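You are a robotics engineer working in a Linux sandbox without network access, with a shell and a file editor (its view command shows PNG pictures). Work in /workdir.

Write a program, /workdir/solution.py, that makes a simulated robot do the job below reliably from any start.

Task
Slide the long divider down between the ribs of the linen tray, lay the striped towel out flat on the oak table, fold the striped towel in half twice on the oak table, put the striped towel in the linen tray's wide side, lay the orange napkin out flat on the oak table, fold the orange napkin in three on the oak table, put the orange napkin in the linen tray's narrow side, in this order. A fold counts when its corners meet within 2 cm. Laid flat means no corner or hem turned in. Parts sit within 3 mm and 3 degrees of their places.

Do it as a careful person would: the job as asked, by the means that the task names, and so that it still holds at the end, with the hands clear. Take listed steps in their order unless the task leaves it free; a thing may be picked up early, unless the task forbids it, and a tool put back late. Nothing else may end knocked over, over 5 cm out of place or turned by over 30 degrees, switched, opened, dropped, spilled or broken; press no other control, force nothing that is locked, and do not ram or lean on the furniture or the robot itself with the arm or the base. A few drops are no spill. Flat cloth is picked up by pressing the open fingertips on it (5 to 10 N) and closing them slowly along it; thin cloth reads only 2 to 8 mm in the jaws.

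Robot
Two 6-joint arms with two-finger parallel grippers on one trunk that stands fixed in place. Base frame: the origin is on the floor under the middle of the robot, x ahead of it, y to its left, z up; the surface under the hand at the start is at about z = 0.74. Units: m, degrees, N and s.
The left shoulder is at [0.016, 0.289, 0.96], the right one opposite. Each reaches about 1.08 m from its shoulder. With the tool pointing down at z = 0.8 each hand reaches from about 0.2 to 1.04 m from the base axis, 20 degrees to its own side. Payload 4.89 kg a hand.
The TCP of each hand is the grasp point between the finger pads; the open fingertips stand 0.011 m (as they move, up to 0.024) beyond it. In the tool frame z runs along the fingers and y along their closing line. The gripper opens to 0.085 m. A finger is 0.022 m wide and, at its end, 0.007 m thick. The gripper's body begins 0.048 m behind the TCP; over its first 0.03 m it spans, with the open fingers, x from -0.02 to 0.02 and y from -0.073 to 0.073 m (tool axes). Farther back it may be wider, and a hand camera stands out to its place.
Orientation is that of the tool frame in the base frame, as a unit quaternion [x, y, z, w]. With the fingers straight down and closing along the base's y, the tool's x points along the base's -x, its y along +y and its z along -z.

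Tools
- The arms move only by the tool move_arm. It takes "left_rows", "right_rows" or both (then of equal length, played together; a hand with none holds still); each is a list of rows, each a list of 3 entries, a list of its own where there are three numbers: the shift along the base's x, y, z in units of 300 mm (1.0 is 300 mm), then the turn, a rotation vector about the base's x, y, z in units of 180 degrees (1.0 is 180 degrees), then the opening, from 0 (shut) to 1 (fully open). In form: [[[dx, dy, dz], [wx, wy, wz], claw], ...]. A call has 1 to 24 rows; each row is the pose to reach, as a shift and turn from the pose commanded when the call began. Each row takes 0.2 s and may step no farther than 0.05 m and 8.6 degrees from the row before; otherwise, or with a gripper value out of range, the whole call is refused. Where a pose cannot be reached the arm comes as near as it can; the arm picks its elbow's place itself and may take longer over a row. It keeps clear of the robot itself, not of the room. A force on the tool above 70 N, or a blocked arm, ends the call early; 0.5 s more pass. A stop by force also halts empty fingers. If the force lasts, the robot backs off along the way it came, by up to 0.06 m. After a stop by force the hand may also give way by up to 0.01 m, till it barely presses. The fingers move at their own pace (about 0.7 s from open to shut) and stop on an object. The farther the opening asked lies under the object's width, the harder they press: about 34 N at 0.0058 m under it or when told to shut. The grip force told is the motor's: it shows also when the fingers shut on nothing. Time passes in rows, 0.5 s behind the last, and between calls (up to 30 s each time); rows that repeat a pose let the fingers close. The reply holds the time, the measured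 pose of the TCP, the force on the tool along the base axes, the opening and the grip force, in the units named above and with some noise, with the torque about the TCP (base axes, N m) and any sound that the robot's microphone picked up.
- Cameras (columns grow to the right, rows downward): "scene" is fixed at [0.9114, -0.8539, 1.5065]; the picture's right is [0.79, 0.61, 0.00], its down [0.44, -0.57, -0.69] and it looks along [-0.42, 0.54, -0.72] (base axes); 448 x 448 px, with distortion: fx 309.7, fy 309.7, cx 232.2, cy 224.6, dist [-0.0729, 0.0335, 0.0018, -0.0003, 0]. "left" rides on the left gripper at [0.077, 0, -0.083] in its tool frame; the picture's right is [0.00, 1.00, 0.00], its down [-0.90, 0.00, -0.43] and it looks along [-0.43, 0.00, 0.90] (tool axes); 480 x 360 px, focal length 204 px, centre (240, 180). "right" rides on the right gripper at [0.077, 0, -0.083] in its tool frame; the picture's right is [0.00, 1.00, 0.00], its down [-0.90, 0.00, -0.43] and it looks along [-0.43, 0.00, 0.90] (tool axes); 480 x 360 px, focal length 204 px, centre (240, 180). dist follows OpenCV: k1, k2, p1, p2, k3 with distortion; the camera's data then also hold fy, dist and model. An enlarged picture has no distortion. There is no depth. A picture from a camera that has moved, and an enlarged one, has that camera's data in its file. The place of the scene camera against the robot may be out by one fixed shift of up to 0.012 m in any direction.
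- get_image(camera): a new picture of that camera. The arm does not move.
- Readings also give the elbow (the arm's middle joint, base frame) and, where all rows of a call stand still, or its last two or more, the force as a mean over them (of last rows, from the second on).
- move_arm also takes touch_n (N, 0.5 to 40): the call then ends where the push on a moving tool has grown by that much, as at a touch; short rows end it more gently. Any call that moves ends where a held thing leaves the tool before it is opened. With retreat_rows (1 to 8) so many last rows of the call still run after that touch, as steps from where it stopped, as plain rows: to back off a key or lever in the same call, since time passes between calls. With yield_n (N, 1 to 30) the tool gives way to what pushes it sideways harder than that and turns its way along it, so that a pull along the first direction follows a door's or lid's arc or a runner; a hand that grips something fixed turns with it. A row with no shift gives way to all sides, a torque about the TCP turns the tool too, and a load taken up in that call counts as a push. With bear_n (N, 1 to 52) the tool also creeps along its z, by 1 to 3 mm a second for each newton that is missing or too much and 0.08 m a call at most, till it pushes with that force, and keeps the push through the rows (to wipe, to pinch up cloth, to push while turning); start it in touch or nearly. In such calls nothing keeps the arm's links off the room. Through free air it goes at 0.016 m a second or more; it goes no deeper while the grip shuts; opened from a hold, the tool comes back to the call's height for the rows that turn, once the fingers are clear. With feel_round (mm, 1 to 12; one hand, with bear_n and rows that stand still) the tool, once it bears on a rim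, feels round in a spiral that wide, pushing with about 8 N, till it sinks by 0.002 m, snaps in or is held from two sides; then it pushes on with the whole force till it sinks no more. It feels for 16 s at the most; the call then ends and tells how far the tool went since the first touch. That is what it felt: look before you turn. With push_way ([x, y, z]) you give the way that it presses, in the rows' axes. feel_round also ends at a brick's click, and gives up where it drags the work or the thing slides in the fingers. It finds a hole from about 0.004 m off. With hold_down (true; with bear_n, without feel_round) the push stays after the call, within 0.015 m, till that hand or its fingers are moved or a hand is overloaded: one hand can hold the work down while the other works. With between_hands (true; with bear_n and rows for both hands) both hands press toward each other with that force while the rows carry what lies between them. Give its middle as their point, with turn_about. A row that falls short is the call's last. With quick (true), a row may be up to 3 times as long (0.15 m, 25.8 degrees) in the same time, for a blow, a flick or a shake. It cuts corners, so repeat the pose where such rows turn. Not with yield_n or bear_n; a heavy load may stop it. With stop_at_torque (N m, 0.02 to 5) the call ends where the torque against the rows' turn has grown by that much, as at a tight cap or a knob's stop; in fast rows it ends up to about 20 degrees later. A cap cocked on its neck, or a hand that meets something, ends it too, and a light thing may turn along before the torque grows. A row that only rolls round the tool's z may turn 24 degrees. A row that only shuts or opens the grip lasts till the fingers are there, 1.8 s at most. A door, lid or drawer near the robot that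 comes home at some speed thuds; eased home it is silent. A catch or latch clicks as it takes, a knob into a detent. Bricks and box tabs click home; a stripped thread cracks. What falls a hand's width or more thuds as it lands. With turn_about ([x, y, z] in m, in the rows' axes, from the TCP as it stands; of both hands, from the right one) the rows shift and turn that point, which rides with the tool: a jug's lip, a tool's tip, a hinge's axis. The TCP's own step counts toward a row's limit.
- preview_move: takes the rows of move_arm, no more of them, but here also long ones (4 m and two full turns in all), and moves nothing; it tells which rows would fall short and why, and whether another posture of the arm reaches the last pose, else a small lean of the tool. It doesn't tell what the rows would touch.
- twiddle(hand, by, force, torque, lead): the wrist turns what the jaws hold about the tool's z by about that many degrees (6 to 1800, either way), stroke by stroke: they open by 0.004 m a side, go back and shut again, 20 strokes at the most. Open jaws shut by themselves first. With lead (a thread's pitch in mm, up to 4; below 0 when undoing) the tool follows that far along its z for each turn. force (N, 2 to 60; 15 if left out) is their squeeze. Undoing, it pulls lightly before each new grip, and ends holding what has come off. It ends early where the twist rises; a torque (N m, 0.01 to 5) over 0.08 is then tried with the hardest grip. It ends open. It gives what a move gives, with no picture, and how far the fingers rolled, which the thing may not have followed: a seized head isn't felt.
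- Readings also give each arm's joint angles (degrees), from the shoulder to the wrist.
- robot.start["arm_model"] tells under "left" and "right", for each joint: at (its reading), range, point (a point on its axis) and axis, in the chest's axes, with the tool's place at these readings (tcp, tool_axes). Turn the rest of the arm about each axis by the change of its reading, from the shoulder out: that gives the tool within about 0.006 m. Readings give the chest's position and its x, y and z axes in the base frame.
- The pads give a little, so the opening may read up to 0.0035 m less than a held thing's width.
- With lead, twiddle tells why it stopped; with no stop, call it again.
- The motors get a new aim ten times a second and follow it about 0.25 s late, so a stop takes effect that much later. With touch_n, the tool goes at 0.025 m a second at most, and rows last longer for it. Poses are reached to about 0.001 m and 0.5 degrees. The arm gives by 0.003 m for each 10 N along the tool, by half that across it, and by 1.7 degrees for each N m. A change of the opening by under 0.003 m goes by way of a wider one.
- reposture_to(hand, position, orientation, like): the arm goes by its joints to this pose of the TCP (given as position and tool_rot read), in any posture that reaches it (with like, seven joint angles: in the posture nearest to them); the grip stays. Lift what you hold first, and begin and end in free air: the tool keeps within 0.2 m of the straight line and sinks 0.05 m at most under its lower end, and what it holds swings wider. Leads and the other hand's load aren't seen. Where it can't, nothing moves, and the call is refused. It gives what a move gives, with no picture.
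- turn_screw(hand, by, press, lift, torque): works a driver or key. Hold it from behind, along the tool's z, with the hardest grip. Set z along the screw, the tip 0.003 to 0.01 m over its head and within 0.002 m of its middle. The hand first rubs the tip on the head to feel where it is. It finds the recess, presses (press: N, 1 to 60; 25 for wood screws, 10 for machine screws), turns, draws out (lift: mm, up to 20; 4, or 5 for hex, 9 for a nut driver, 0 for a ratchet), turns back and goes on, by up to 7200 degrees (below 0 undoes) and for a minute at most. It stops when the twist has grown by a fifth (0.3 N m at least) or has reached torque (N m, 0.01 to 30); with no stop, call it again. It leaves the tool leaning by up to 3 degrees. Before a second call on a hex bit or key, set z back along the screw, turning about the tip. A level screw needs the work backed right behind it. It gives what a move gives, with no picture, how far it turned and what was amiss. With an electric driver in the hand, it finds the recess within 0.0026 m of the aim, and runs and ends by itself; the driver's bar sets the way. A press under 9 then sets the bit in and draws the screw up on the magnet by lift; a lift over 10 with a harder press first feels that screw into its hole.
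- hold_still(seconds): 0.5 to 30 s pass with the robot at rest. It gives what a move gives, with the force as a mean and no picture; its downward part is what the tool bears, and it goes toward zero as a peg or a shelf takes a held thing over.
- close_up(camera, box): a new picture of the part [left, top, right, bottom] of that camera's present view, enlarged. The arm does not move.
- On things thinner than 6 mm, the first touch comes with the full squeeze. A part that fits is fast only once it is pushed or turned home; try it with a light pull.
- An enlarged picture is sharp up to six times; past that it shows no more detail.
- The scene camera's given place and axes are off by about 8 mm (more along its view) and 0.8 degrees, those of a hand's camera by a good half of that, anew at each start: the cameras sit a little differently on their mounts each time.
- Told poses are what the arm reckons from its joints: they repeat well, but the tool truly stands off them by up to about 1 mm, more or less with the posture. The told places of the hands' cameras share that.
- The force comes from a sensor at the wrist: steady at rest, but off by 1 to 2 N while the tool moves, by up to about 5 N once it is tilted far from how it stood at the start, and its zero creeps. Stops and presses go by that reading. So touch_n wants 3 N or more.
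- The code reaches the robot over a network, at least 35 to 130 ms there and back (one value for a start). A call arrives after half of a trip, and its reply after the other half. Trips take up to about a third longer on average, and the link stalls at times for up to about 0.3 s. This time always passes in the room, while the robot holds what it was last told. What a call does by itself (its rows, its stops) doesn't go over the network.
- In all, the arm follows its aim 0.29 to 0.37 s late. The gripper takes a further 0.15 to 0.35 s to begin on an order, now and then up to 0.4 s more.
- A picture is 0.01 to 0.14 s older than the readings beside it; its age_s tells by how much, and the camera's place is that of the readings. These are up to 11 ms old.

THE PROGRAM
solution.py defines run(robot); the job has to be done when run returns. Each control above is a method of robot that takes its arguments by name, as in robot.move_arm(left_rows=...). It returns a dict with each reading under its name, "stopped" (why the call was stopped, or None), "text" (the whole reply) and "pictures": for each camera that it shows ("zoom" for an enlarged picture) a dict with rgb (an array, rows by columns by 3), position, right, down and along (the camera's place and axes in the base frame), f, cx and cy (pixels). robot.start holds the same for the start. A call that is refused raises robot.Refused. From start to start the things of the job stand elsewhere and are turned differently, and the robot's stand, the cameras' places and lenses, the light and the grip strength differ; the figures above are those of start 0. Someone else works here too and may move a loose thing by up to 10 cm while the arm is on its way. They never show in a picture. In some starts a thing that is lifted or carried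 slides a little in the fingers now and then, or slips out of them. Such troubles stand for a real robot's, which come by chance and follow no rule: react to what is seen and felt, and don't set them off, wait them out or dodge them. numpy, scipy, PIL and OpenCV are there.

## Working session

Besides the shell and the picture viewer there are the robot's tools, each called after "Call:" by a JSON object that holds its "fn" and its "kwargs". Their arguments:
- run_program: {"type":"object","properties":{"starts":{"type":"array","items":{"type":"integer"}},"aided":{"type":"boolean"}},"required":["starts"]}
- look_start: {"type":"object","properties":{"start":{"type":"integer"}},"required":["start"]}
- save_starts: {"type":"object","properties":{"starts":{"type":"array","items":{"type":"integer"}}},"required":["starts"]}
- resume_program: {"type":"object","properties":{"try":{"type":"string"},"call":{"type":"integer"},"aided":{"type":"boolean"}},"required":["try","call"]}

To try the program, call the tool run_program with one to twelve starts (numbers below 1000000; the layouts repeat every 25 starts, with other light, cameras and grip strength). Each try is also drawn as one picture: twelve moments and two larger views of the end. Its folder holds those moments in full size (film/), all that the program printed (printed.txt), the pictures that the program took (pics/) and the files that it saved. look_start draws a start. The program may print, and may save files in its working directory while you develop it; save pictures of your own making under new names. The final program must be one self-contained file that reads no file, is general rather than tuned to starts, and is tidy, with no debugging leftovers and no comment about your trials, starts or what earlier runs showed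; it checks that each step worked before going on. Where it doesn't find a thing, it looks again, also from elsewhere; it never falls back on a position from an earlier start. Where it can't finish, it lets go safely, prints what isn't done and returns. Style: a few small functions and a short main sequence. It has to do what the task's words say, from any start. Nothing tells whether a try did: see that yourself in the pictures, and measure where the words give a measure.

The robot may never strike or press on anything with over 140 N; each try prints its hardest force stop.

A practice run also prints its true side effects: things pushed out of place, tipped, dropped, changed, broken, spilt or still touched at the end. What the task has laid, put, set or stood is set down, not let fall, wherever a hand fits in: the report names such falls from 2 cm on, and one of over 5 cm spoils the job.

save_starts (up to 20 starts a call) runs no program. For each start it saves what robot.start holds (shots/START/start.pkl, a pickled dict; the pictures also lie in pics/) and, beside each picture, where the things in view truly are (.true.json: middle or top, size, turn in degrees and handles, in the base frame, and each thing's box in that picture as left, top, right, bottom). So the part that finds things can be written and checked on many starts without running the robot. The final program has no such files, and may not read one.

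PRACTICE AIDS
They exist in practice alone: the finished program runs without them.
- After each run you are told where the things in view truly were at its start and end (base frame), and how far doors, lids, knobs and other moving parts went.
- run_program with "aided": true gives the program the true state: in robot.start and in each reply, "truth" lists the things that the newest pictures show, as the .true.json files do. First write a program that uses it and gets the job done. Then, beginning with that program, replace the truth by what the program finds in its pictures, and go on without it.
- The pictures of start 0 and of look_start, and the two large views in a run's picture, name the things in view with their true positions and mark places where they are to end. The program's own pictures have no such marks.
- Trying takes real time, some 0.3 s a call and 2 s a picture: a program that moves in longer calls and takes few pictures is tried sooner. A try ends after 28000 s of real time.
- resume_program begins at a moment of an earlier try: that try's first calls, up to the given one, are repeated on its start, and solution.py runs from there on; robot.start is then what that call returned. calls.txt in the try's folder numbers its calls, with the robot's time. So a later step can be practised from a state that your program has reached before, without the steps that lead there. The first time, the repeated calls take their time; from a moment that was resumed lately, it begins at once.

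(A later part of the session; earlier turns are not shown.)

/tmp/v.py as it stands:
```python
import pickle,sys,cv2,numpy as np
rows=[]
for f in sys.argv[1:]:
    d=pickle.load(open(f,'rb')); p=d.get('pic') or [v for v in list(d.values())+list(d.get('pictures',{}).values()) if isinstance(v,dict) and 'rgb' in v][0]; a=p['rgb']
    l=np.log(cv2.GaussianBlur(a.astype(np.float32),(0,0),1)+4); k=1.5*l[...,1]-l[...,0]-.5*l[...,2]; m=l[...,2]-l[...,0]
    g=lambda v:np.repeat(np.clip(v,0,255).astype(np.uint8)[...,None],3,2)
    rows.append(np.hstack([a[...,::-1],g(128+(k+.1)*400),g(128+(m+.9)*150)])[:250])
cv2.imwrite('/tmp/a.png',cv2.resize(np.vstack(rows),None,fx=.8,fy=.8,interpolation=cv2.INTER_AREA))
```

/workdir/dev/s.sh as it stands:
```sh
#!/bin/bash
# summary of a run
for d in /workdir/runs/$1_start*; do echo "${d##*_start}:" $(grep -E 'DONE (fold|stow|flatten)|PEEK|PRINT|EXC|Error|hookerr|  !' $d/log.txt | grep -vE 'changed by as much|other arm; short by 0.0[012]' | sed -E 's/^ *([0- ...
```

Call:
{"fn": "run_program", "kwargs": {"starts": [29,4,31,35,37,40,44,26,27,28,33,38], "aided": true}}

```text
start 29: the program ran to its end; ended at 351 s after 228 calls; force stops 0; side effects: none; picture: runs/064_start29/film.png
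truly, at the start (base frame, m): linen tray middle [0.746, 0.24, 0.762], turned -91.0 degrees; long divider middle [0.794, 0.512, 0.777], turned 10.0 degrees; striped towel middle [0.931, -0.379, 0.745], its own corners [[0.862, -0.232, 0.741], [0.838, -0.513, 0.741], [1.039, -0.526, 0.741], [1.032, -0.24, 0.741]], 48% lying open; oak table top [0.73, 0.07, 0.74], turned -90.0 degrees; linen tray's wide side top [0.747, 0.311, 0.745], turned -91.0 degrees; orange napkin middle [0.899, -0.093, 0.744], its own corners [[0.763, -0.097, 0.741], [1.018, -0.153, 0.741], [1.043, -0.026, 0.741], [0.78, -0.009, 0.741]], 52% lying open; linen tray's narrow side top [0.745, 0.139, 0.745], turned -91.0 degrees
truly, at the end (base frame, m): linen tray middle [0.747, 0.239, 0.762], turned -91.0 degrees; long divider middle [0.747, 0.209, 0.77], turned -1.0 degrees; striped towel middle [0.92, -0.383, 0.746], its own corners [[0.777, -0.265, 0.741], [0.845, -0.521, 0.741], [1.039, -0.526, 0.741], [1.032, -0.24, 0.741]], 52% lying open; oak table top [0.73, 0.07, 0.74], turned -90.0 degrees; linen tray's wide side top [0.748, 0.31, 0.745], turned -91.0 degrees; orange napkin middle [0.757, 0.139, 0.749], its own corners [[0.612, 0.095, 0.746], [0.878, 0.088, 0.765], [0.906, 0.18, 0.746], [0.628, 0.189, 0.746]], 39% lying open; linen tray's narrow side top [0.746, 0.138, 0.745], turned -91.0 degrees; teal t-shirt middle [0.539, -0.709, 0.773], its own corners (two of the hem, then the upper outer ends) [[0.584, -0.703, 0.743], [0.543, -0.696, 0.741], [0.492, -0.636, 0.741], [0.558, -0.811, 0.741]], the middle of its top edge [0.485, -0.723, 0.747], 21% lying open; folded yellow t-shirt middle [0.815, -0.704, 0.771], turned -89.0 degrees; folded yellow t-shirt middle [0.825, -0.7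, 0.75], turned -91.0 degrees
Trying again: test drop.
The job is done.

start 4: the program ran to its end; ended at 368 s after 257 calls; force stops 0; side effects: none; picture: runs/064_start4/film.png
truly, at the start (base frame, m): linen tray middle [0.746, 0.24, 0.762], turned -91.0 degrees; long divider middle [0.795, 0.512, 0.777], turned 10.0 degrees; striped towel middle [0.93, -0.379, 0.745], its own corners [[0.862, -0.232, 0.741], [0.837, -0.514, 0.741], [1.039, -0.526, 0.741], [1.032, -0.241, 0.741]], 48% lying open; oak table top [0.73, 0.07, 0.74], turned -90.0 degrees; linen tray's wide side top [0.747, 0.311, 0.745], turned -91.0 degrees; orange napkin middle [0.899, -0.093, 0.744], its own corners [[0.763, -0.097, 0.741], [1.018, -0.153, 0.741], [1.043, -0.027, 0.741], [0.78, -0.009, 0.741]], 52% lying open; linen tray's narrow side top [0.745, 0.139, 0.745], turned -91.0 degrees
truly, at the end (base frame, m): linen tray middle [0.747, 0.238, 0.762], turned -91.0 degrees; long divider middle [0.747, 0.208, 0.77], turned -1.0 degrees; striped towel middle [0.928, -0.38, 0.745], its own corners [[0.832, -0.239, 0.741], [0.837, -0.514, 0.741], [1.039, -0.526, 0.741], [1.032, -0.241, 0.741]], 49% lying open; oak table top [0.73, 0.07, 0.74], turned -90.0 degrees; linen tray's wide side top [0.748, 0.309, 0.745], turned -91.0 degrees; orange napkin middle [0.748, 0.138, 0.748], its own corners [[0.613, 0.084, 0.755], [0.882, 0.109, 0.758], [0.89, 0.166, 0.758], [0.615, 0.191, 0.746]], 40% lying open; linen tray's narrow side top [0.746, 0.137, 0.745], turned -91.0 degrees; teal t-shirt middle [0.539, -0.709, 0.773], its own corners (two of the hem, then the upper outer ends) [[0.584, -0.703, 0.743], [0.543, -0.697, 0.741], [0.492, -0.637, 0.741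], [0.558, -0.811, 0.741]], the middle of its top edge [0.485, -0.723, 0.747], 21% lying open; folded yellow t-shirt middle [0.815, -0.705, 0.771], turned -89.0 degrees; folded yellow t-shirt middle [0.825, -0.701, 0.75], turned -91.0 degrees
Trying again: test drop.
The job is done.

start 31: the program ran to its end; ended at 323 s after 217 calls; force stops 0; side effects: none; picture: runs/064_start31/film.png
truly, at the start (base frame, m): linen tray middle [0.73, 0.33, 0.762], turned -86.0 degrees; long divider middle [0.768, 0.616, 0.777], turned -11.0 degrees; striped towel middle [0.824, -0.284, 0.745], its own corners [[0.755, -0.138, 0.741], [0.735, -0.422, 0.741], [0.937, -0.428, 0.741], [0.922, -0.143, 0.741]], 49% lying open; oak table top [0.68, 0.17, 0.74], turned -90.0 degrees; linen tray's wide side top [0.725, 0.401, 0.745], turned -86.0 degrees; orange napkin middle [0.839, -0.003, 0.744], its own corners [[0.724, -0.08, 0.741], [0.972, 0.007, 0.741], [0.927, 0.129, 0.741], [0.694, 0.008, 0.741]], 52% lying open; linen tray's narrow side top [0.737, 0.229, 0.745], turned -86.0 degrees
truly, at the end (base frame, m): linen tray middle [0.731, 0.33, 0.762], turned -86.0 degrees; long divider middle [0.733, 0.3, 0.77], turned 4.0 degrees; striped towel middle [0.822, -0.285, 0.744], its own corners [[0.754, -0.138, 0.741], [0.735, -0.423, 0.741], [0.937, -0.428, 0.741], [0.922, -0.143, 0.741]], 50% lying open; oak table top [0.68, 0.17, 0.74], turned -90.0 degrees; linen tray's wide side top [0.726, 0.401, 0.745], turned -86.0 degrees; orange napkin middle [0.743, 0.226, 0.748], its own corners [[0.606, 0.178, 0.764], [0.874, 0.192, 0.758], [0.88, 0.289, 0.746], [0.603, 0.262, 0.746]], 39% lying open; linen tray's narrow side top [0.737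, 0.229, 0.745], turned -86.0 degrees; teal t-shirt middle [0.489, -0.609, 0.773], its own corners (two of the hem, then the upper outer ends) [[0.534, -0.603, 0.743], [0.493, -0.597, 0.741], [0.442, -0.537, 0.741], [0.508, -0.711, 0.741]], the middle of its top edge [0.435, -0.623, 0.747], 21% lying open; folded yellow t-shirt middle [0.765, -0.605, 0.771], turned -89.0 degrees; folded yellow t-shirt middle [0.775, -0.601, 0.75], turned -91.0 degrees
Trying again: test drop.
The job is done.

start 35: the program ran to its end; ended at 405 s after 272 calls; force stops 0; side effects: none; picture: runs/064_start35/film.png
truly, at the start (base frame, m): linen tray middle [0.605, 0.229, 0.762], turned -92.0 degrees; long divider middle [0.629, 0.494, 0.777], turned -3.0 degrees; striped towel middle [0.77, -0.38, 0.745], its own corners [[0.682, -0.243, 0.741], [0.695, -0.527, 0.741], [0.897, -0.511, 0.741], [0.852, -0.229, 0.741]], 48% lying open; oak table top [0.58, 0.07, 0.74], turned -90.0 degrees; linen tray's wide side top [0.607, 0.3, 0.745], turned -92.0 degrees; orange napkin middle [0.71, -0.126, 0.744], its own corners [[0.579, -0.168, 0.741], [0.84, -0.152, 0.741], [0.831, -0.025, 0.741], [0.573, -0.077, 0.741]], 52% lying open; linen tray's narrow side top [0.602, 0.128, 0.745], turned -92.0 degrees; divider stand middle [0.629, 0.494, 0.755], turned -3.0 degrees
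truly, at the end (base frame, m): linen tray middle [0.606, 0.231, 0.762], turned -92.0 degrees; long divider middle [0.605, 0.201, 0.77], turned -2.0 degrees; striped towel middle [0.769, -0.38, 0.745], its own corners [[0.687, -0.243, 0.741], [0.695, -0.528, 0.741], [0.897, -0.511, 0.741], [0.852, -0.229, 0.741]], 49% lying open; oak table top [0.58, 0.07, 0.74], turned -90.0 degrees; linen tray's wide side top [0.608, 0.302, 0.745], turned -92.0 degrees; orange napkin middle [0.609, 0.135, 0.748], its own corners [[0.471, 0.087, 0.758], [0.745, 0.099, 0.756], [0.754, 0.17, 0.746], [0.477, 0.188, 0.746]], 39% lying open; linen tray's narrow side top [0.603, 0.13, 0.745], turned -92.0 degrees; teal t-shirt middle [0.389, -0.709, 0.773], its own corners (two of the hem, then the upper outer ends) [[0.434, -0.703, 0.743], [0.393, -0.697, 0.741], [0.342, -0.637, 0.741], [0.408, -0.811, 0.741]], the middle of its top edge [0.335, -0.723, 0.747], 21% lying open; folded yellow t-shirt middle [0.665, -0.705, 0.771], turned -89.0 degrees; folded yellow t-shirt middle [0.675, -0.701, 0.75], turned -91.0 degrees
Trying again: test drop.
The job is done.

start 37: the program ran to its end; ended at 341 s after 239 calls; force stops 0; side effects: none; picture: runs/064_start37/film.png
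truly, at the start (base frame, m): linen tray middle [0.663, 0.286, 0.762], turned -87.0 degrees; long divider middle [0.693, 0.541, 0.777], turned 6.0 degrees; striped towel middle [0.83, -0.32, 0.745], its own corners [[0.751, -0.178, 0.741], [0.747, -0.463, 0.741], [0.947, -0.46, 0.741], [0.922, -0.175, 0.741]], 49% lying open; oak table top [0.63, 0.12, 0.74], turned -90.0 degrees; linen tray's wide side top [0.659, 0.357, 0.745], turned -87.0 degrees; orange napkin middle [0.867, -0.046, 0.747], its own corners [[0.732, -0.075, 0.741], [0.987, -0.104, 0.741], [1.004, 0.028, 0.741], [0.741, 0.023, 0.741]], 46% lying open; linen tray's narrow side top [0.668, 0.185, 0.745], turned -87.0 degrees; divider stand middle [0.693, 0.541, 0.755], turned 6.0 degrees
truly, at the end (base frame, m): linen tray middle [0.661, 0.284, 0.762], turned -87.0 degrees; long divider middle [0.663, 0.254, 0.77], turned 3.0 degrees; striped towel middle [0.827, -0.322, 0.745], its own corners [[0.726, -0.186, 0.741], [0.752, -0.465, 0.741], [0.947, -0.46, 0.741], [0.922, -0.175, 0.741]], 50% lying open; oak table top [0.63, 0.12, 0.74], turned -90.0 degrees; linen tray's wide side top [0.657, 0.355, 0.745], turned -87.0 degrees; orange napkin middle [0.67, 0.183, 0.748], its own corners [[0.533, 0.125, 0.757], [0.806, 0.16, 0.76], [0.813, 0.232, 0.746], [0.535, 0.225, 0.746]], 39% lying open; linen tray's narrow side top [0.666, 0.183, 0.745], turned -87.0 degrees; teal t-shirt middle [0.439, -0.659, 0.773], its own corners (two of the hem, then the upper outer ends) [[0.484, -0.653, 0.743], [0.443, -0.647, 0.741], [0.392, -0.587, 0.741], [0.458, -0.761, 0.741]], the middle of its top edge [0.385, -0.673, 0.747], 21% lying open; folded yellow t-shirt middle [0.715, -0.655, 0.771], turned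 -89.0 degrees; folded yellow t-shirt middle [0.725, -0.651, 0.75], turned -91.0 degrees
Trying again: test drop.
The job is done.

start 40: the program ran to its end; ended at 605 s after 429 calls; force stops 0; side effects: none; picture: runs/064_start40/film.png
truly, at the start (base frame, m): linen tray middle [0.715, 0.288, 0.762], turned -93.0 degrees; long divider middle [0.733, 0.567, 0.777], turned 6.0 degrees; striped towel middle [0.849, -0.331, 0.745], its own corners [[0.78, -0.185, 0.741], [0.757, -0.467, 0.741], [0.959, -0.478, 0.741], [0.95, -0.192, 0.741]], 49% lying open; oak table top [0.68, 0.12, 0.74], turned -90.0 degrees; linen tray's wide side top [0.718, 0.359, 0.745], turned -93.0 degrees; orange napkin middle [0.835, -0.08, 0.744], its own corners [[0.707, -0.131, 0.741], [0.967, -0.097, 0.741], [0.949, 0.03, 0.741], [0.695, -0.039, 0.741]], 52% lying open; linen tray's narrow side top [0.71, 0.187, 0.745], turned -93.0 degrees; divider stand middle [0.733, 0.567, 0.755], turned 6.0 degrees
truly, at the end (base frame, m): linen tray middle [0.714, 0.287, 0.762], turned -93.0 degrees; long divider middle [0.713, 0.257, 0.77], turned -2.0 degrees; striped towel middle [0.848, -0.332, 0.745], its own corners [[0.752, -0.191, 0.741], [0.757, -0.467, 0.741], [0.959, -0.478, 0.741], [0.95, -0.192, 0.741]], 49% lying open; oak table top [0.68, 0.12, 0.74], turned -90.0 degrees; linen tray's wide side top [0.717, 0.358, 0.745], turned -93.0 degrees; orange napkin middle [0.707, 0.16, 0.756], its own corners [[0.569, 0.162, 0.757], [0.839, 0.12, 0.749], [0.797, 0.092, 0.742], [0.652, 0.237, 0.746]], 39% lying open; linen tray's narrow side top [0.709, 0.186, 0.745], turned -93.0 degrees; teal t-shirt middle [0.489, -0.659, 0.773], its own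 corners (two of the hem, then the upper outer ends) [[0.534, -0.653, 0.743], [0.493, -0.647, 0.741], [0.442, -0.587, 0.741], [0.508, -0.761, 0.741]], the middle of its top edge [0.435, -0.673, 0.747], 21% lying open; folded yellow t-shirt middle [0.765, -0.655, 0.771], turned -89.0 degrees; folded yellow t-shirt middle [0.775, -0.651, 0.75], turned -91.0 degrees
Trying again: test drop.
Trying again: the divider slipped out of the fingers.
Trying again: the divider is not gripped.
Trying again: the divider is not gripped.
Trying again: the divider is not gripped.
Trying again: the divider is not gripped.
Stopped: the orange napkin does not lie within its side of the tray. Not done: putting the napkin in the narrow side.

start 44: the program ran to its end; ended at 894 s after 624 calls; force stops 0; side effects: ln divider on the floor; picture: runs/064_start44/film.png
truly, at the start (base frame, m): linen tray middle [0.595, 0.283, 0.762], turned -95.0 degrees; long divider middle [0.625, 0.565, 0.777], turned 9.0 degrees; striped towel middle [0.75, -0.327, 0.745], its own corners [[0.671, -0.186, 0.741], [0.67, -0.471, 0.741], [0.872, -0.463, 0.741], [0.839, -0.18, 0.741]], 49% lying open; oak table top [0.58, 0.12, 0.74], turned -90.0 degrees; linen tray's wide side top [0.601, 0.354, 0.745], turned -95.0 degrees; orange napkin middle [0.749, -0.048, 0.744], its own corners [[0.615, -0.024, 0.741], [0.851, -0.132, 0.741], [0.905, -0.016, 0.741], [0.653, 0.061, 0.741]], 52% lying open; linen tray's narrow side top [0.588, 0.183, 0.745], turned -95.0 degrees; divider stand middle [0.625, 0.565, 0.755], turned 9.0 degrees
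truly, at the end (base frame, m): linen tray middle [0.595, 0.283, 0.762], turned -95.0 degrees; striped towel middle [0.746, -0.329, 0.744], its own corners [[0.685, -0.191, 0.741], [0.676, -0.476, 0.741], [0.872, -0.463, 0.741], [0.839, -0.18, 0.741]], 52% lying open; oak table top [0.58, 0.12, 0.74], turned -90.0 degrees; linen tray's wide side top [0.601, 0.354, 0.745], turned -95.0 degrees; orange napkin middle [0.588, 0.182, 0.749], its own corners [[0.446, 0.133, 0.746], [0.718, 0.144, 0.762], [0.734, 0.18, 0.751], [0.468, 0.247, 0.746]], 38% lying open; linen tray's narrow side top [0.587, 0.183, 0.745], turned -95.0 degrees; teal t-shirt middle [0.389, -0.659, 0.773], its own corners (two of the hem, then the upper outer ends) [[0.434, -0.653, 0.743], [0.393, -0.646, 0.741], [0.342, -0.586, 0.741], [0.408, -0.761, 0.741]], the middle of its top edge [0.335, -0.673, 0.747], 21% lying open; folded yellow t-shirt middle [0.665, -0.654, 0.771], turned -89.0 degrees; folded yellow t-shirt middle [0.675, -0.65, 0.75], turned -91.0 degrees
Trying again: test drop.
Trying again: the divider is not gripped.
Trying again: the divider is not gripped.
Trying again: the divider is not gripped.
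Trying again: the divider is not gripped.
Trying again: the divider is not found.
Trying again: the divider is not found.
Trying again: the divider is not found.
Trying again: the divider is not found.
Trying again: the divider is not found.
Trying again: the orange napkin is not pinched well.
The job is done.

start 26: the program ran to its end; ended at 328 s after 215 calls; force stops 0; side effects: none; picture: runs/064_start26/film.png
truly, at the start (base frame, m): linen tray middle [0.653, 0.242, 0.762], turned -90.0 degrees; long divider middle [0.712, 0.519, 0.777], turned 11.0 degrees; striped towel middle [0.779, -0.384, 0.745], its own corners [[0.71, -0.237, 0.741], [0.686, -0.52, 0.741], [0.887, -0.532, 0.741], [0.881, -0.245, 0.741]], 48% lying open; oak table top [0.63, 0.07, 0.74], turned -90.0 degrees; linen tray's wide side top [0.653, 0.313, 0.745], turned -90.0 degrees; orange napkin middle [0.841, -0.096, 0.744], its own corners [[0.729, -0.174, 0.741], [0.974, -0.082, 0.741], [0.927, 0.037, 0.741], [0.696, -0.088, 0.741]], 53% lying open; linen tray's narrow side top [0.654, 0.141, 0.745], turned -90.0 degrees
truly, at the end (base frame, m): linen tray middle [0.653, 0.242, 0.762], turned -90.0 degrees; long divider middle [0.654, 0.212, 0.77], turned 0.0 degrees; striped towel middle [0.776, -0.385, 0.746], its own corners [[0.667, -0.25, 0.741], [0.692, -0.522, 0.741], [0.887, -0.532, 0.741], [0.881, -0.245, 0.741]], 50% lying open; oak table top [0.63, 0.07, 0.74], turned -90.0 degrees; linen tray's wide side top [0.653, 0.313, 0.745], turned -90.0 degrees; orange napkin middle [0.659, 0.138, 0.749], its own corners [[0.517, 0.109, 0.765], [0.789, 0.092, 0.755], [0.803, 0.162, 0.746], [0.525, 0.185, 0.746]], 35% lying open; linen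 tray's narrow side top [0.654, 0.141, 0.745], turned -90.0 degrees; teal t-shirt middle [0.439, -0.709, 0.773], its own corners (two of the hem, then the upper outer ends) [[0.484, -0.703, 0.743], [0.443, -0.697, 0.741], [0.392, -0.637, 0.741], [0.458, -0.811, 0.741]], the middle of its top edge [0.385, -0.723, 0.747], 21% lying open; folded yellow t-shirt middle [0.715, -0.705, 0.771], turned -89.0 degrees; folded yellow t-shirt middle [0.725, -0.701, 0.75], turned -91.0 degrees
Trying again: test drop.
The job is done.

start 27: the program ran to its end; ended at 357 s after 220 calls; force stops 0; side effects: none; picture: runs/064_start27/film.png
truly, at the start (base frame, m): linen tray middle [0.662, 0.382, 0.762], turned -88.0 degrees; long divider middle [0.684, 0.641, 0.777], turned 2.0 degrees; striped towel middle [0.83, -0.22, 0.745], its own corners [[0.747, -0.079, 0.741], [0.749, -0.364, 0.741], [0.952, -0.356, 0.741], [0.918, -0.072, 0.741]], 48% lying open; oak table top [0.63, 0.22, 0.74], turned -90.0 degrees; linen tray's wide side top [0.66, 0.453, 0.745], turned -88.0 degrees; orange napkin middle [0.849, 0.046, 0.744], its own corners [[0.712, 0.045, 0.741], [0.965, -0.018, 0.741], [0.994, 0.108, 0.741], [0.734, 0.134, 0.741]], 52% lying open; linen tray's narrow side top [0.665, 0.281, 0.745], turned -88.0 degrees; divider stand middle [0.684, 0.641, 0.755], turned 2.0 degrees
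truly, at the end (base frame, m): linen tray middle [0.662, 0.382, 0.762], turned -88.0 degrees; long divider middle [0.664, 0.352, 0.77], turned 2.0 degrees; striped towel middle [0.828, -0.221, 0.745], its own corners [[0.726, -0.087, 0.741], [0.75, -0.365, 0.741], [0.952, -0.356, 0.741], [0.918, -0.072, 0.741]], 49% lying open; oak table top [0.63, 0.22, 0.74], turned -90.0 degrees; linen tray's wide side top [0.66, 0.453, 0.745], turned -88.0 degrees; orange napkin middle [0.672, 0.276, 0.749], its own corners [[0.533, 0.238, 0.764], [0.804, 0.234, 0.763], [0.812, 0.32, 0.746], [0.533, 0.319, 0.746]], 37% lying open; linen tray's narrow side top [0.666, 0.281, 0.745], turned -88.0 degrees; teal t-shirt middle [0.439, -0.559, 0.773], its own corners (two of the hem, then the upper outer ends) [[0.484, -0.553, 0.743], [0.443, -0.547, 0.741], [0.392, -0.487, 0.741], [0.458, -0.661, 0.741]], the middle of its top edge [0.385, -0.573, 0.747], 21% lying open; folded yellow t-shirt middle [0.715, -0.555, 0.771], turned -89.0 degrees; folded yellow t-shirt middle [0.725, -0.551, 0.75], turned -91.0 degrees
Trying again: test drop.
The job is done.

start 28: the program ran to its end; ended at 697 s after 479 calls; force stops 0; side effects: none; picture: runs/064_start28/film.png
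truly, at the start (base frame, m): linen tray middle [0.657, 0.279, 0.762], turned -91.0 degrees; long divider middle [0.694, 0.562, 0.777], turned 5.0 degrees; striped towel middle [0.84, -0.324, 0.745], its own corners [[0.772, -0.177, 0.741], [0.748, -0.461, 0.741], [0.951, -0.47, 0.741], [0.941, -0.185, 0.741]], 49% lying open; oak table top [0.63, 0.12, 0.74], turned -90.0 degrees; linen tray's wide side top [0.658, 0.35, 0.745], turned -91.0 degrees; orange napkin middle [0.801, -0.022, 0.744], its own corners [[0.676, -0.074, 0.741], [0.933, -0.03, 0.741], [0.906, 0.095, 0.741], [0.658, 0.006, 0.741]], 52% lying open; linen tray's narrow side top [0.655, 0.178, 0.745], turned -91.0 degrees; divider stand middle [0.694, 0.562, 0.755], turned 5.0 degrees
truly, at the end (base frame, m): linen tray middle [0.657, 0.279, 0.762], turned -91.0 degrees; long divider middle [0.457, 0.672, 0.75], turned -22.0 degrees; striped towel middle [0.839, -0.325, 0.745], its own corners [[0.744, -0.184, 0.741], [0.748, -0.461, 0.741], [0.951, -0.47, 0.741], [0.941, -0.185, 0.741]], 49% lying open; oak table top [0.63, 0.12, 0.74], turned -90.0 degrees; linen tray's wide side top [0.658, 0.35, 0.745], turned -91.0 degrees; orange napkin middle [0.679, 0.172, 0.751], its own corners [[0.532, 0.139, 0.763], [0.797, 0.151, 0.749], [0.827, 0.124, 0.75], [0.642, 0.126, 0.746]], 44% lying open; linen tray's narrow side top [0.655, 0.178, 0.745], turned -91.0 degrees; teal t-shirt middle [0.439, -0.659, 0.773], its own corners (two of the hem, then the upper outer ends) [[0.484, -0.653, 0.743], [0.443, -0.647, 0.741], [0.392, -0.587, 0.741], [0.458, -0.761, 0.741]], the middle of its top edge [0.385, -0.673, 0.747], 21% lying open; folded yellow t-shirt middle [0.715, -0.655, 0.771], turned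 -89.0 degrees; folded yellow t-shirt middle [0.725, -0.651, 0.75], turned -91.0 degrees
Trying again: test drop.
Trying again: the divider is not gripped.
Trying again: the divider is not gripped.
Trying again: the divider is not gripped.
Trying again: the divider is not gripped.
Trying again: the divider is not gripped.
Trying again: the divider is not gripped.
Trying again: the divider is not gripped.
Trying again: the divider is not gripped.
Trying again: the divider is not gripped.
The job is done.

start 33: the program ran to its end; ended at 498 s after 337 calls; force stops 0; side effects: none; picture: runs/064_start33/film.png
truly, at the start (base frame, m): linen tray middle [0.687, 0.227, 0.762], turned -91.0 degrees; long divider middle [0.716, 0.472, 0.777], turned 5.0 degrees; striped towel middle [0.834, -0.377, 0.745], its own corners [[0.768, -0.229, 0.741], [0.738, -0.511, 0.741], [0.938, -0.527, 0.741], [0.939, -0.241, 0.741]], 48% lying open; oak table top [0.63, 0.07, 0.74], turned -90.0 degrees; linen tray's wide side top [0.688, 0.298, 0.745], turned -91.0 degrees; orange napkin middle [0.799, -0.108, 0.744], its own corners [[0.672, -0.161, 0.741], [0.93, -0.124, 0.741], [0.912, 0.003, 0.741], [0.659, -0.069, 0.741]], 52% lying open; linen tray's narrow side top [0.686, 0.126, 0.745], turned -91.0 degrees
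truly, at the end (base frame, m): linen tray middle [0.688, 0.227, 0.762], turned -91.0 degrees; long divider middle [0.688, 0.198, 0.77], turned -1.0 degrees; striped towel middle [0.83, -0.379, 0.746], its own corners [[0.715, -0.245, 0.741], [0.738, -0.512, 0.741], [0.938, -0.527, 0.741], [0.939, -0.241, 0.741]], 49% lying open; oak table top [0.63, 0.07, 0.74], turned -90.0 degrees; linen tray's wide side top [0.689, 0.298, 0.745], turned -91.0 degrees; orange napkin middle [0.692, 0.123, 0.748], its own corners [[0.556, 0.09, 0.768], [0.823, 0.078, 0.757], [0.831, 0.173, 0.746], [0.554, 0.173, 0.746]], 39% lying open; linen tray's narrow side top [0.686, 0.126, 0.745], turned -91.0 degrees; teal t-shirt middle [0.439, -0.709, 0.773], its own corners (two of the hem, then the upper outer ends) [[0.484, -0.703, 0.743], [0.443, -0.697, 0.741], [0.392, -0.637, 0.741], [0.458, -0.811, 0.741]], the middle of its top edge [0.385, -0.723, 0.747], 21% lying open; folded yellow t-shirt middle [0.715, -0.705, 0.771], turned -89.0 degrees; folded yellow t-shirt middle [0.725, -0.701, 0.75], turned -91.0 degrees
Trying again: test drop.
Trying again: the divider is not found.
Trying again: the divider is not found.
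Trying again: the orange napkin has been moved.
Trying again: the orange napkin has been moved.
The job is done.

start 38: the program ran to its end; ended at 401 s after 272 calls; force stops 0; side effects: none; picture: runs/064_start38/film.png
truly, at the start (base frame, m): linen tray middle [0.689, 0.194, 0.762], turned -90.0 degrees; long divider middle [0.675, 0.433, 0.777], turned 3.0 degrees; striped towel middle [0.828, -0.424, 0.745], its own corners [[0.757, -0.278, 0.741], [0.736, -0.561, 0.741], [0.937, -0.57, 0.741], [0.927, -0.284, 0.741]], 49% lying open; oak table top [0.63, 0.02, 0.74], turned -90.0 degrees; linen tray's wide side top [0.689, 0.265, 0.745], turned -90.0 degrees; orange napkin middle [0.853, -0.177, 0.744], its own corners [[0.72, -0.208, 0.741], [0.981, -0.212, 0.741], [0.981, -0.084, 0.741], [0.721, -0.118, 0.741]], 52% lying open; linen tray's narrow side top [0.688, 0.093, 0.745], turned -90.0 degrees; divider stand middle [0.675, 0.433, 0.755], turned 3.0 degrees
truly, at the end (base frame, m): linen tray middle [0.69, 0.193, 0.762], turned -90.0 degrees; long divider middle [0.69, 0.163, 0.77], turned 0.0 degrees; striped towel middle [0.825, -0.425, 0.746], its own corners [[0.708, -0.296, 0.741], [0.736, -0.562, 0.741], [0.937, -0.57, 0.741], [0.927, -0.284, 0.741]], 49% lying open; oak table top [0.63, 0.02, 0.74], turned -90.0 degrees; linen tray's wide side top [0.69, 0.264, 0.745], turned -90.0 degrees; orange napkin middle [0.69, 0.087, 0.749], its own corners [[0.548, 0.059, 0.763], [0.818, 0.039, 0.761], [0.835, 0.116, 0.747], [0.557, 0.134, 0.746]], 36% lying open; linen tray's narrow side top [0.69, 0.092, 0.745], turned -90.0 degrees; teal t-shirt middle [0.439, -0.759, 0.773], its own corners (two of the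 hem, then the upper outer ends) [[0.484, -0.753, 0.743], [0.443, -0.746, 0.741], [0.392, -0.686, 0.741], [0.458, -0.861, 0.741]], the middle of its top edge [0.385, -0.773, 0.747], 21% lying open; folded yellow t-shirt middle [0.715, -0.754, 0.771], turned -89.0 degrees; folded yellow t-shirt middle [0.725, -0.75, 0.75], turned -91.0 degrees
Trying again: test drop.
Trying again: the divider slipped out of the fingers.
The job is done.
```

```bash
cd /workdir; bash dev/s.sh 064; grep -h -E "RAISE pinch|bite" runs/064*/log.txt
```

```text
26: 70 drop at 0.44| 70 Trying again: test drop.|216 fl 0.99|252 F3 H[90,74]lat[-4,3]in[0,8,8,4]|grip H[70,75]lat[-3,7]|over D[77,77]|held H[75,71]lat[-5,8]|328 stow H[76,71]lat[2,8]in[1,15,12,9] x[-138,141]y[-66,51]top27| 328 The job is done.|
27: 74 drop at 0.56| 74 Trying again: test drop.|225 fl 1.0|274 F3 H[85,101]lat[-1,2]in[3,2,-2,1]|grip H[75,100]lat[1,5]|over D[79,84]|held H[80,86]lat[-8,8]|357 stow H[81,86]lat[0,8]in[1,5,-1,4] x[-134,148]y[-55,43]top27| 357 The job is done.|
28: 65 drop at 0.17| 65 Trying again: test drop.| 124 Trying again: the divider is not gripped.| 180 Trying again: the divider is not gripped.| 230 Trying again: the divider is not gripped.| 280 Trying again: the divider is not gripped.| 329 Trying again: the divider is not gripped.| 378 Trying again: the divider is not gripped.| 432 Trying again: the divider is not gripped.| 469 Trying again: the divider is not gripped.| 499 Trying again: the divider is not gripped.| 504 divider failed ten attempts went wrong|592 fl 1.0|624 F3 H[86,91]lat[3,9]in[4,5,2,3]|grip H[69,86]lat[31,18]|over D[119,68]|held H[-11,-29]lat[101,31]|697 stow H[-12,-27]lat[110,30]in[-1,45,110,97] x[-124,163]y[-66,53]top37| 697 The job is done.|
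29: 73 drop at 0.63| 73 Trying again: test drop.|231 fl 1.0|271 F3 H[86,96]lat[13,23]in[0,-6,4,5]|grip H[84,92]lat[13,23]|over D[88,81]|held H[86,92]lat[3,27]|350 stow H[94,93]lat[13,25]in[3,3,-3,1] x[-134,159]y[-45,45]top28| 350 The job is done.|
31: 69 drop at 0.52| 69 Trying again: test drop.|207 fl 1.0|244 F3 H[83,100]lat[4,10]in[6,5,-2,1]|grip H[82,100]lat[9,9]|over D[82,89]|held H[80,96]lat[4,16]|323 stow H[84,96]lat[5,15]in[7,6,-3,0] x[-132,149]y[-49,51]top24| 323 The job is done.|
33: 68 drop at 0.78| 68 Trying again: test drop.| 127 Trying again: the divider is not found.| 189 Trying again: the divider is not found.|356 fl 1.0| 361 Trying again: the orange napkin has been moved.| 375 Trying again: the orange napkin has been moved.|423 F3 H[81,92]lat[3,6]in[1,-11,1,2]|grip H[82,90]lat[2,6]|over D[82,83]|held H[82,95]lat[0,9]|498 stow H[83,95]lat[-2,8]in[8,4,-1,1] x[-133,144]y[-53,48]top28| 498 The job is done.|
35: 104 drop at 0.60| 104 Trying again: test drop.|287 fl 0.99|324 F3 H[95,90]lat[2,4]in[4,1,1,3]|grip H[93,87]lat[3,4]|over D[95,63]|held H[97,71]lat[-4,6]|404 stow H[101,71]lat[-1,4]in[-1,14,13,3] x[-132,149]y[-48,53]top21| 404 The job is done.|
37: 68 drop at 0.83| 68 Trying again: test drop.|226 fl 1.0|259 F3 H[91,89]lat[5,5]in[4,3,0,1]|grip H[91,86]lat[5,5]|over D[92,77]|held H[95,72]lat[1,9]|341 stow H[100,72]lat[5,9]in[2,16,6,-3] x[-136,149]y[-48,51]top20| 341 The job is done.|
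38: 88 drop at 0.40| 88 Trying again: test drop.| 129 Trying again: the divider slipped out of the fingers.|280 fl 1.0|317 F3 H[82,93]lat[1,7]in[3,5,2,4]|grip H[65,91]lat[1,11]|over D[76,81]|held H[73,78]lat[-11,12]|400 stow H[75,78]lat[4,12]in[2,9,3,8] x[-142,145]y[-62,48]top23| 400 The job is done.|
4: 67 drop at 0.84| 67 Trying again: test drop.|250 fl 1.0|287 F3 H[97,86]lat[-3,3]in[2,4,-1,3]|grip H[93,84]lat[-1,4]|over D[99,67]|held H[101,57]lat[-8,3]|368 stow H[107,57]lat[-8,3]in[2,22,23,-1] x[-133,141]y[-53,58]top25| 368 The job is done.|
40: 65 drop at 0.36| 65 Trying again: test drop.| 109 Trying again: the divider slipped out of the fingers.| 185 ! left hand out of reach, : row 2 (row 2: joint 3 at its end (1 is at the shoulder); short by 0.037| 185 Trying again: the divider is not gripped.| 216 ! left hand out of reach, : row 2 (row 2: joint 3 at its end (1 is at the shoulder); short by 0.034| 216 Trying again: the divider is not gripped.| 248 ! left hand out of reach, : row 2 (row 2: joint 3 at its end (1 is at the shoulder); short by 0.034| 248 Trying again: the divider is not gripped.| 348 ! left hand out of reach, : row 2 (row 2: joint 3 at its end (1 is at the shoulder); short by 0.036| 348 Trying again: the divider is not gripped.|494 fl 1.0|526 F3 H[99,85]lat[0,4]in[8,7,-3,-1]|grip H[57,82]lat[83,14]|over D[116,72]|held H[98,-50]lat[-9,-10]| 600 Stopped: the orange napkin does not lie within its side of the tray. Not done: putting the napkin in the narrow side.|
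44: 65 drop at 0.58| 65 Trying again: test drop.| 115 Trying again: the divider is not gripped.| 146 Trying again: the divider is not gripped.| 178 Trying again: the divider is not gripped.| 260 Trying again: the divider is not gripped.| 328 Trying again: the divider is not found.| 401 Trying again: the divider is not found.| 467 Trying again: the divider is not found.| 536 Trying again: the divider is not found.| 605 Trying again: the divider is not found.| 612 divider failed ten attempts went wrong|746 fl 0.99| 775 Trying again: the orange napkin is not pinched well.|816 F3 H[108,79]lat[4,45]in[3,10,1,0]|grip H[95,75]lat[9,49]|over D[106,47]|held H[112,39]lat[-14,7]|894 stow H[116,39]lat[-7,7]in[-1,18,39,-1] x[-136,138]y[-59,56]top28| 894 The job is done.|
 301 bite 2.4 over [33,37] [26,30]
 329 bite 2.3 over [37,31] [24,28]
 670 bite 1.9 over [31,27] [16,16]
 322 bite 2.4 over [35,31] [20,26]
 296 bite 2.9 over [41,23] [16,22]
 361 RAISE pinch Again('the orange napkin has been moved') ['[80.3,84.4]', '[80.3,84.4]', '[46.2,45.9]']
 375 RAISE pinch Again('the orange napkin has been moved') ['[65.9,65.9]', '[65.9,85.1]', '[45.5,46.2]']
 471 bite 3.0 over [43,35] [22,22]
 378 bite 2.4 over [35,27] [25,27]
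 315 bite 2.4 over [37,27] [23,26]
 371 bite 2.3 over [29,35] [20,24]
 341 bite 2.4 over [27,29] [22,27]
 575 bite 2.9 over [27,15] [7,24]
 775 RAISE pinch Again('the orange napkin is not pinched well') ['[2.0,1.6]', '[61.6,61.9]', '[61.6,61.2]']
 868 bite 2.3 over [33,25] [23,26]
```

```bash
cd /workdir && for s in 28 40 44 29; do grep -E "see .* o |hem|pinch \[" runs/064_start$s/log.txt | tail -9 | cut -c1-130; done; python3 dev/v.py 064 'fold_in_three|bring_over|stow' 28,40,44,29
```

```text
 592 see 186 pull_out o [287,5] sides [270,268,278,268] own [271,265,278,270] open 1.0 top 6 err [4,1,1,2]
 594 see 187 fold_in_three o [286,4] sides [276,264,280,270] own [271,265,278,270] open 1.0 top 6 err [5,1,1,0]
 608 pinch [1.9,1.9]
 611 hem [2,4] [2,2]
 611 hem [1,2] [1,3]
 624 see 192 fold_in_three o [363,-12] sides [278,88,283,99] own [86,267,92,273] open 0.38 top 27 err [6,4,6,1]
 648 see 198 bring_over_edge o [98,642] sides [265,82,270,96] own [69,254,91,248] open 0.36 top 35 err [16,2,8,4]
 659 see 199 bring_over_edge o [98,707] sides [272,74,276,96] own [74,266,92,238] open 0.35 top 40 err [3,5,3,20]
 697 see 203 stow o [427,270] sides [300,130,284,84] own [112,266,40,185] open 0.44 top 37 err [8,9,10,7]
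 494 see 169 pull_out o [240,3] sides [276,266,280,270] own [272,268,279,272] open 1.0 top 3 err [6,3,3,4]
 496 see 170 fold_in_three o [240,2] sides [280,270,274,268] own [272,268,279,272] open 1.0 top 3 err [4,5,4,3]
 510 pinch [2.1,2.1]
 513 hem [0,6] [-3,4]
 513 hem [-2,-4] [-2,-3]
 526 see 175 fold_in_three o [310,-10] sides [272,106,284,91] own [100,267,87,271] open 0.38 top 18 err [4,11,10,1]
 550 see 181 bring_over_edge o [104,644] sides [255,76,284,90] own [106,272,85,222] open 0.35 top 22 err [38,5,11,2]
 563 see 182 bring_over_edge o [104,706] sides [252,79,270,90] own [113,270,84,182] open 0.35 top 21 err [9,15,8,2]
 600 see 186 stow o [414,261] sides [276,86,272,125] own [112,273,51,205] open 0.39 top 57 err [9,8,13,1]
 747 see 253 fold_in_three o [330,10] sides [269,272,266,254] own [270,267,252,268] open 0.99 top 17 err [2,1,8,3]
 786 see 256 fold_in_three o [326,4] sides [273,247,258,234] own [248,257,235,270] open 0.89 top 17 err [2,2,3,0]
 800 pinch [2.0,2.0]
 803 hem [0,0] [-27,17]
 803 hem [-5,-10] [2,1]
 816 see 261 fold_in_three o [383,-34] sides [274,112,286,90] own [108,230,91,270] open 0.39 top 33 err [4,9,5,1]
 844 see 267 bring_over_edge o [109,647] sides [270,116,287,89] own [114,233,91,267] open 0.41 top 33 err [2,4,11,3]
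 857 see 268 bring_over_edge o [104,706] sides [266,112,285,88] own [113,232,91,263] open 0.41 top 33 err [2,3,11,2]
 894 see 272 stow o [400,282] sides [261,116,284,88] own [116,273,41,274] open 0.38 top 28 err [3,3,9,6]
 231 see 77 pull_out o [186,1] sides [274,262,280,272] own [270,264,279,272] open 1.0 top 3 err [4,4,5,5]
 233 see 78 fold_in_three o [186,1] sides [274,262,278,274] own [270,264,279,272] open 1.0 top 3 err [4,4,5,5]
 254 pinch [1.9,1.9]
 257 hem [2,-10] [1,2]
 257 hem [-16,-13] [5,0]
 271 see 83 fold_in_three o [256,-22] sides [280,88,268,95] own [87,264,99,273] open 0.39 top 31 err [5,2,8,4]
 298 see 89 bring_over_edge o [103,650] sides [280,84,270,97] own [89,265,96,272] open 0.38 top 32 err [3,1,4,4]
 310 see 90 bring_over_edge o [101,710] sides [282,82,270,97] own [90,266,95,272] open 0.38 top 33 err [2,0,4,5]
 350 see 94 stow o [417,282] sides [282,97,276,99] own [95,267,98,278] open 0.39 top 28 err [19,1,30,6]
```

View /tmp/a.png

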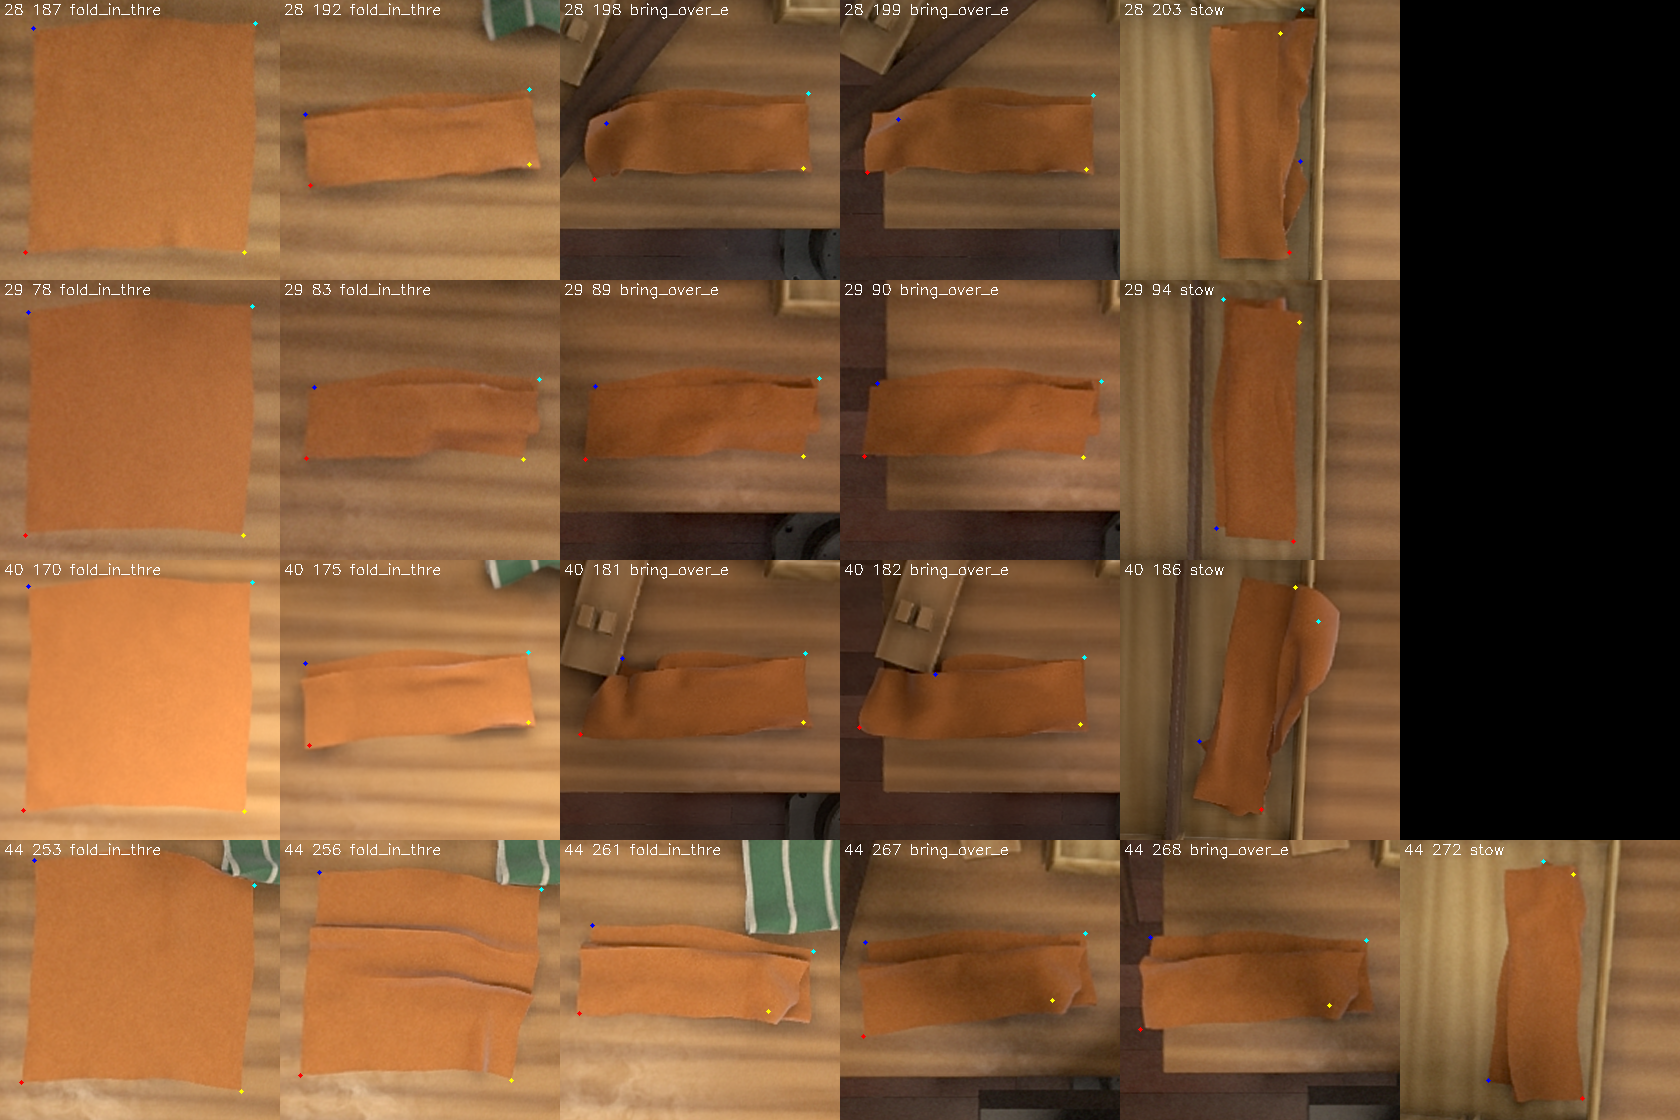

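```bash
cd /workdir && for d in runs/055_start* runs/062_start* runs/064_start*; do echo ${d##*start} ${d:5:3} $(grep -E " hem |DONE fold_in_three" $d/log.txt | awk '{printf "%s ", ($2=="hem")?$3 "e" $4:$4}'); done | sort -n
```

```text
4 064 [2,3]e[1,2] [2,-5]e[1,-4] H[97,86]lat[-3,3]in[2,4,-1,3]
26 055 [1,0]e[5,-5] [1,-1]e[0,-4] H[57,103]lat[6,22]in[25,-1,3,5]
26 062 [11,-9]e[5,-12] [-2,-3]e[0,-3] H[76,95]lat[0,5]in[4,2,1,6]
26 064 [2,6]e[0,4] [18,-2]e[4,0] H[90,74]lat[-4,3]in[0,8,8,4]
27 055
27 062 [2,5]e[-2,4] [2,-2]e[-1,-2] H[90,96]lat[4,11]in[5,6,0,0]
27 064 [9,-19]e[4,-17] [-4,-5]e[-2,-3] H[85,101]lat[-1,2]in[3,2,-2,1]
28 055 [4,3]e[2,3] [-2,-5]e[-2,-2] H[96,110]lat[6,14]in[7,0,1,2]
28 062 [2,0]e[-1,5] [-1,-2]e[2,4] H[86,98]lat[10,11]in[7,3,1,0]
28 064 [2,4]e[2,2] [1,2]e[1,3] H[86,91]lat[3,9]in[4,5,2,3]
29 055
29 062 [19,-29]e[5,-3] [-17,-23]e[5,2] H[78,105]lat[15,17]in[4,1,0,4]
29 064 [2,-10]e[1,2] [-16,-13]e[5,0] H[86,96]lat[13,23]in[0,-6,4,5]
31 055 [4,1]e[1,-1] [3,-1]e[1,1] H[94,103]lat[0,6]in[6,3,-3,1]
31 062 [4,-1]e[-1,0] [1,-1]e[1,2] H[91,93]lat[2,7]in[7,4,-1,0]
31 064 [5,-8]e[0,-2] [-5,-5]e[0,1] H[83,100]lat[4,10]in[6,5,-2,1]
32 055 [2,2]e[0,3] [1,-1]e[2,4] H[94,99]lat[6,8]in[5,2,0,3]
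33 062 [8,0]e[2,2] [-2,-4]e[0,0] H[85,92]lat[4,7]in[-1,-13,2,2]
33 064 [8,1]e[3,0] [-2,-2]e[-1,-1] H[81,92]lat[3,6]in[1,-11,1,2]
34 055 [11,-12]e[5,-12] [1,-5]e[3,2] H[97,97]lat[-4,5]in[4,2,1,3]
35 062 [2,3]e[-1,5] [3,-3]e[3,3] H[98,80]lat[-3,2]in[4,7,2,2]
35 064 [-2,2]e[-1,5] [8,-4]e[1,2] H[95,90]lat[2,4]in[4,1,1,3]
37 055 [6,-1]e[2,-2] [1,-1]e[2,-1] H[93,103]lat[2,10]in[2,1,1,2]
37 062 [7,-5]e[3,-5] [1,-3]e[3,-1] H[84,91]lat[-1,8]in[1,5,0,2]
37 064 [-2,3]e[-1,0] [1,-1]e[2,-1] H[91,89]lat[5,5]in[4,3,0,1]
38 055 [10,1]e[-1,2] [-4,-3]e[0,-3] H[93,90]lat[-1,5]in[5,4,0,0]
38 062 [4,3]e[4,0] [1,3]e[1,2] H[86,92]lat[4,7]in[7,6,1,4]
38 064 [5,-2]e[5,-3] [1,-3]e[1,1] H[82,93]lat[1,7]in[3,5,2,4]
40 055 [3,3]e[-4,4] [1,0]e[0,0] H[97,108]lat[10,16]in[8,2,-2,-2]
40 062
40 064 [0,6]e[-3,4] [-2,-4]e[-2,-3] H[99,85]lat[0,4]in[8,7,-3,-1]
44 055 [2,4]e[-4,3] [3,1]e[3,3] H[100,102]lat[4,13]in[3,2,-1,1]
44 062 [2,2]e[-3,3] [-5,-8]e[-6,-6] H[98,94]lat[-5,3]in[4,4,-1,3]
44 064 [0,0]e[-27,17] [-5,-10]e[2,1] H[108,79]lat[4,45]in[3,10,1,0]
45 055 [13,-8]e[3,-2] [-1,0]e[2,0] H[89,103]lat[1,6]in[6,3,0,4]
46 062 [9,-5]e[6,-6] [1,-1]e[3,1] H[78,97]lat[5,11]in[5,5,2,2]
```

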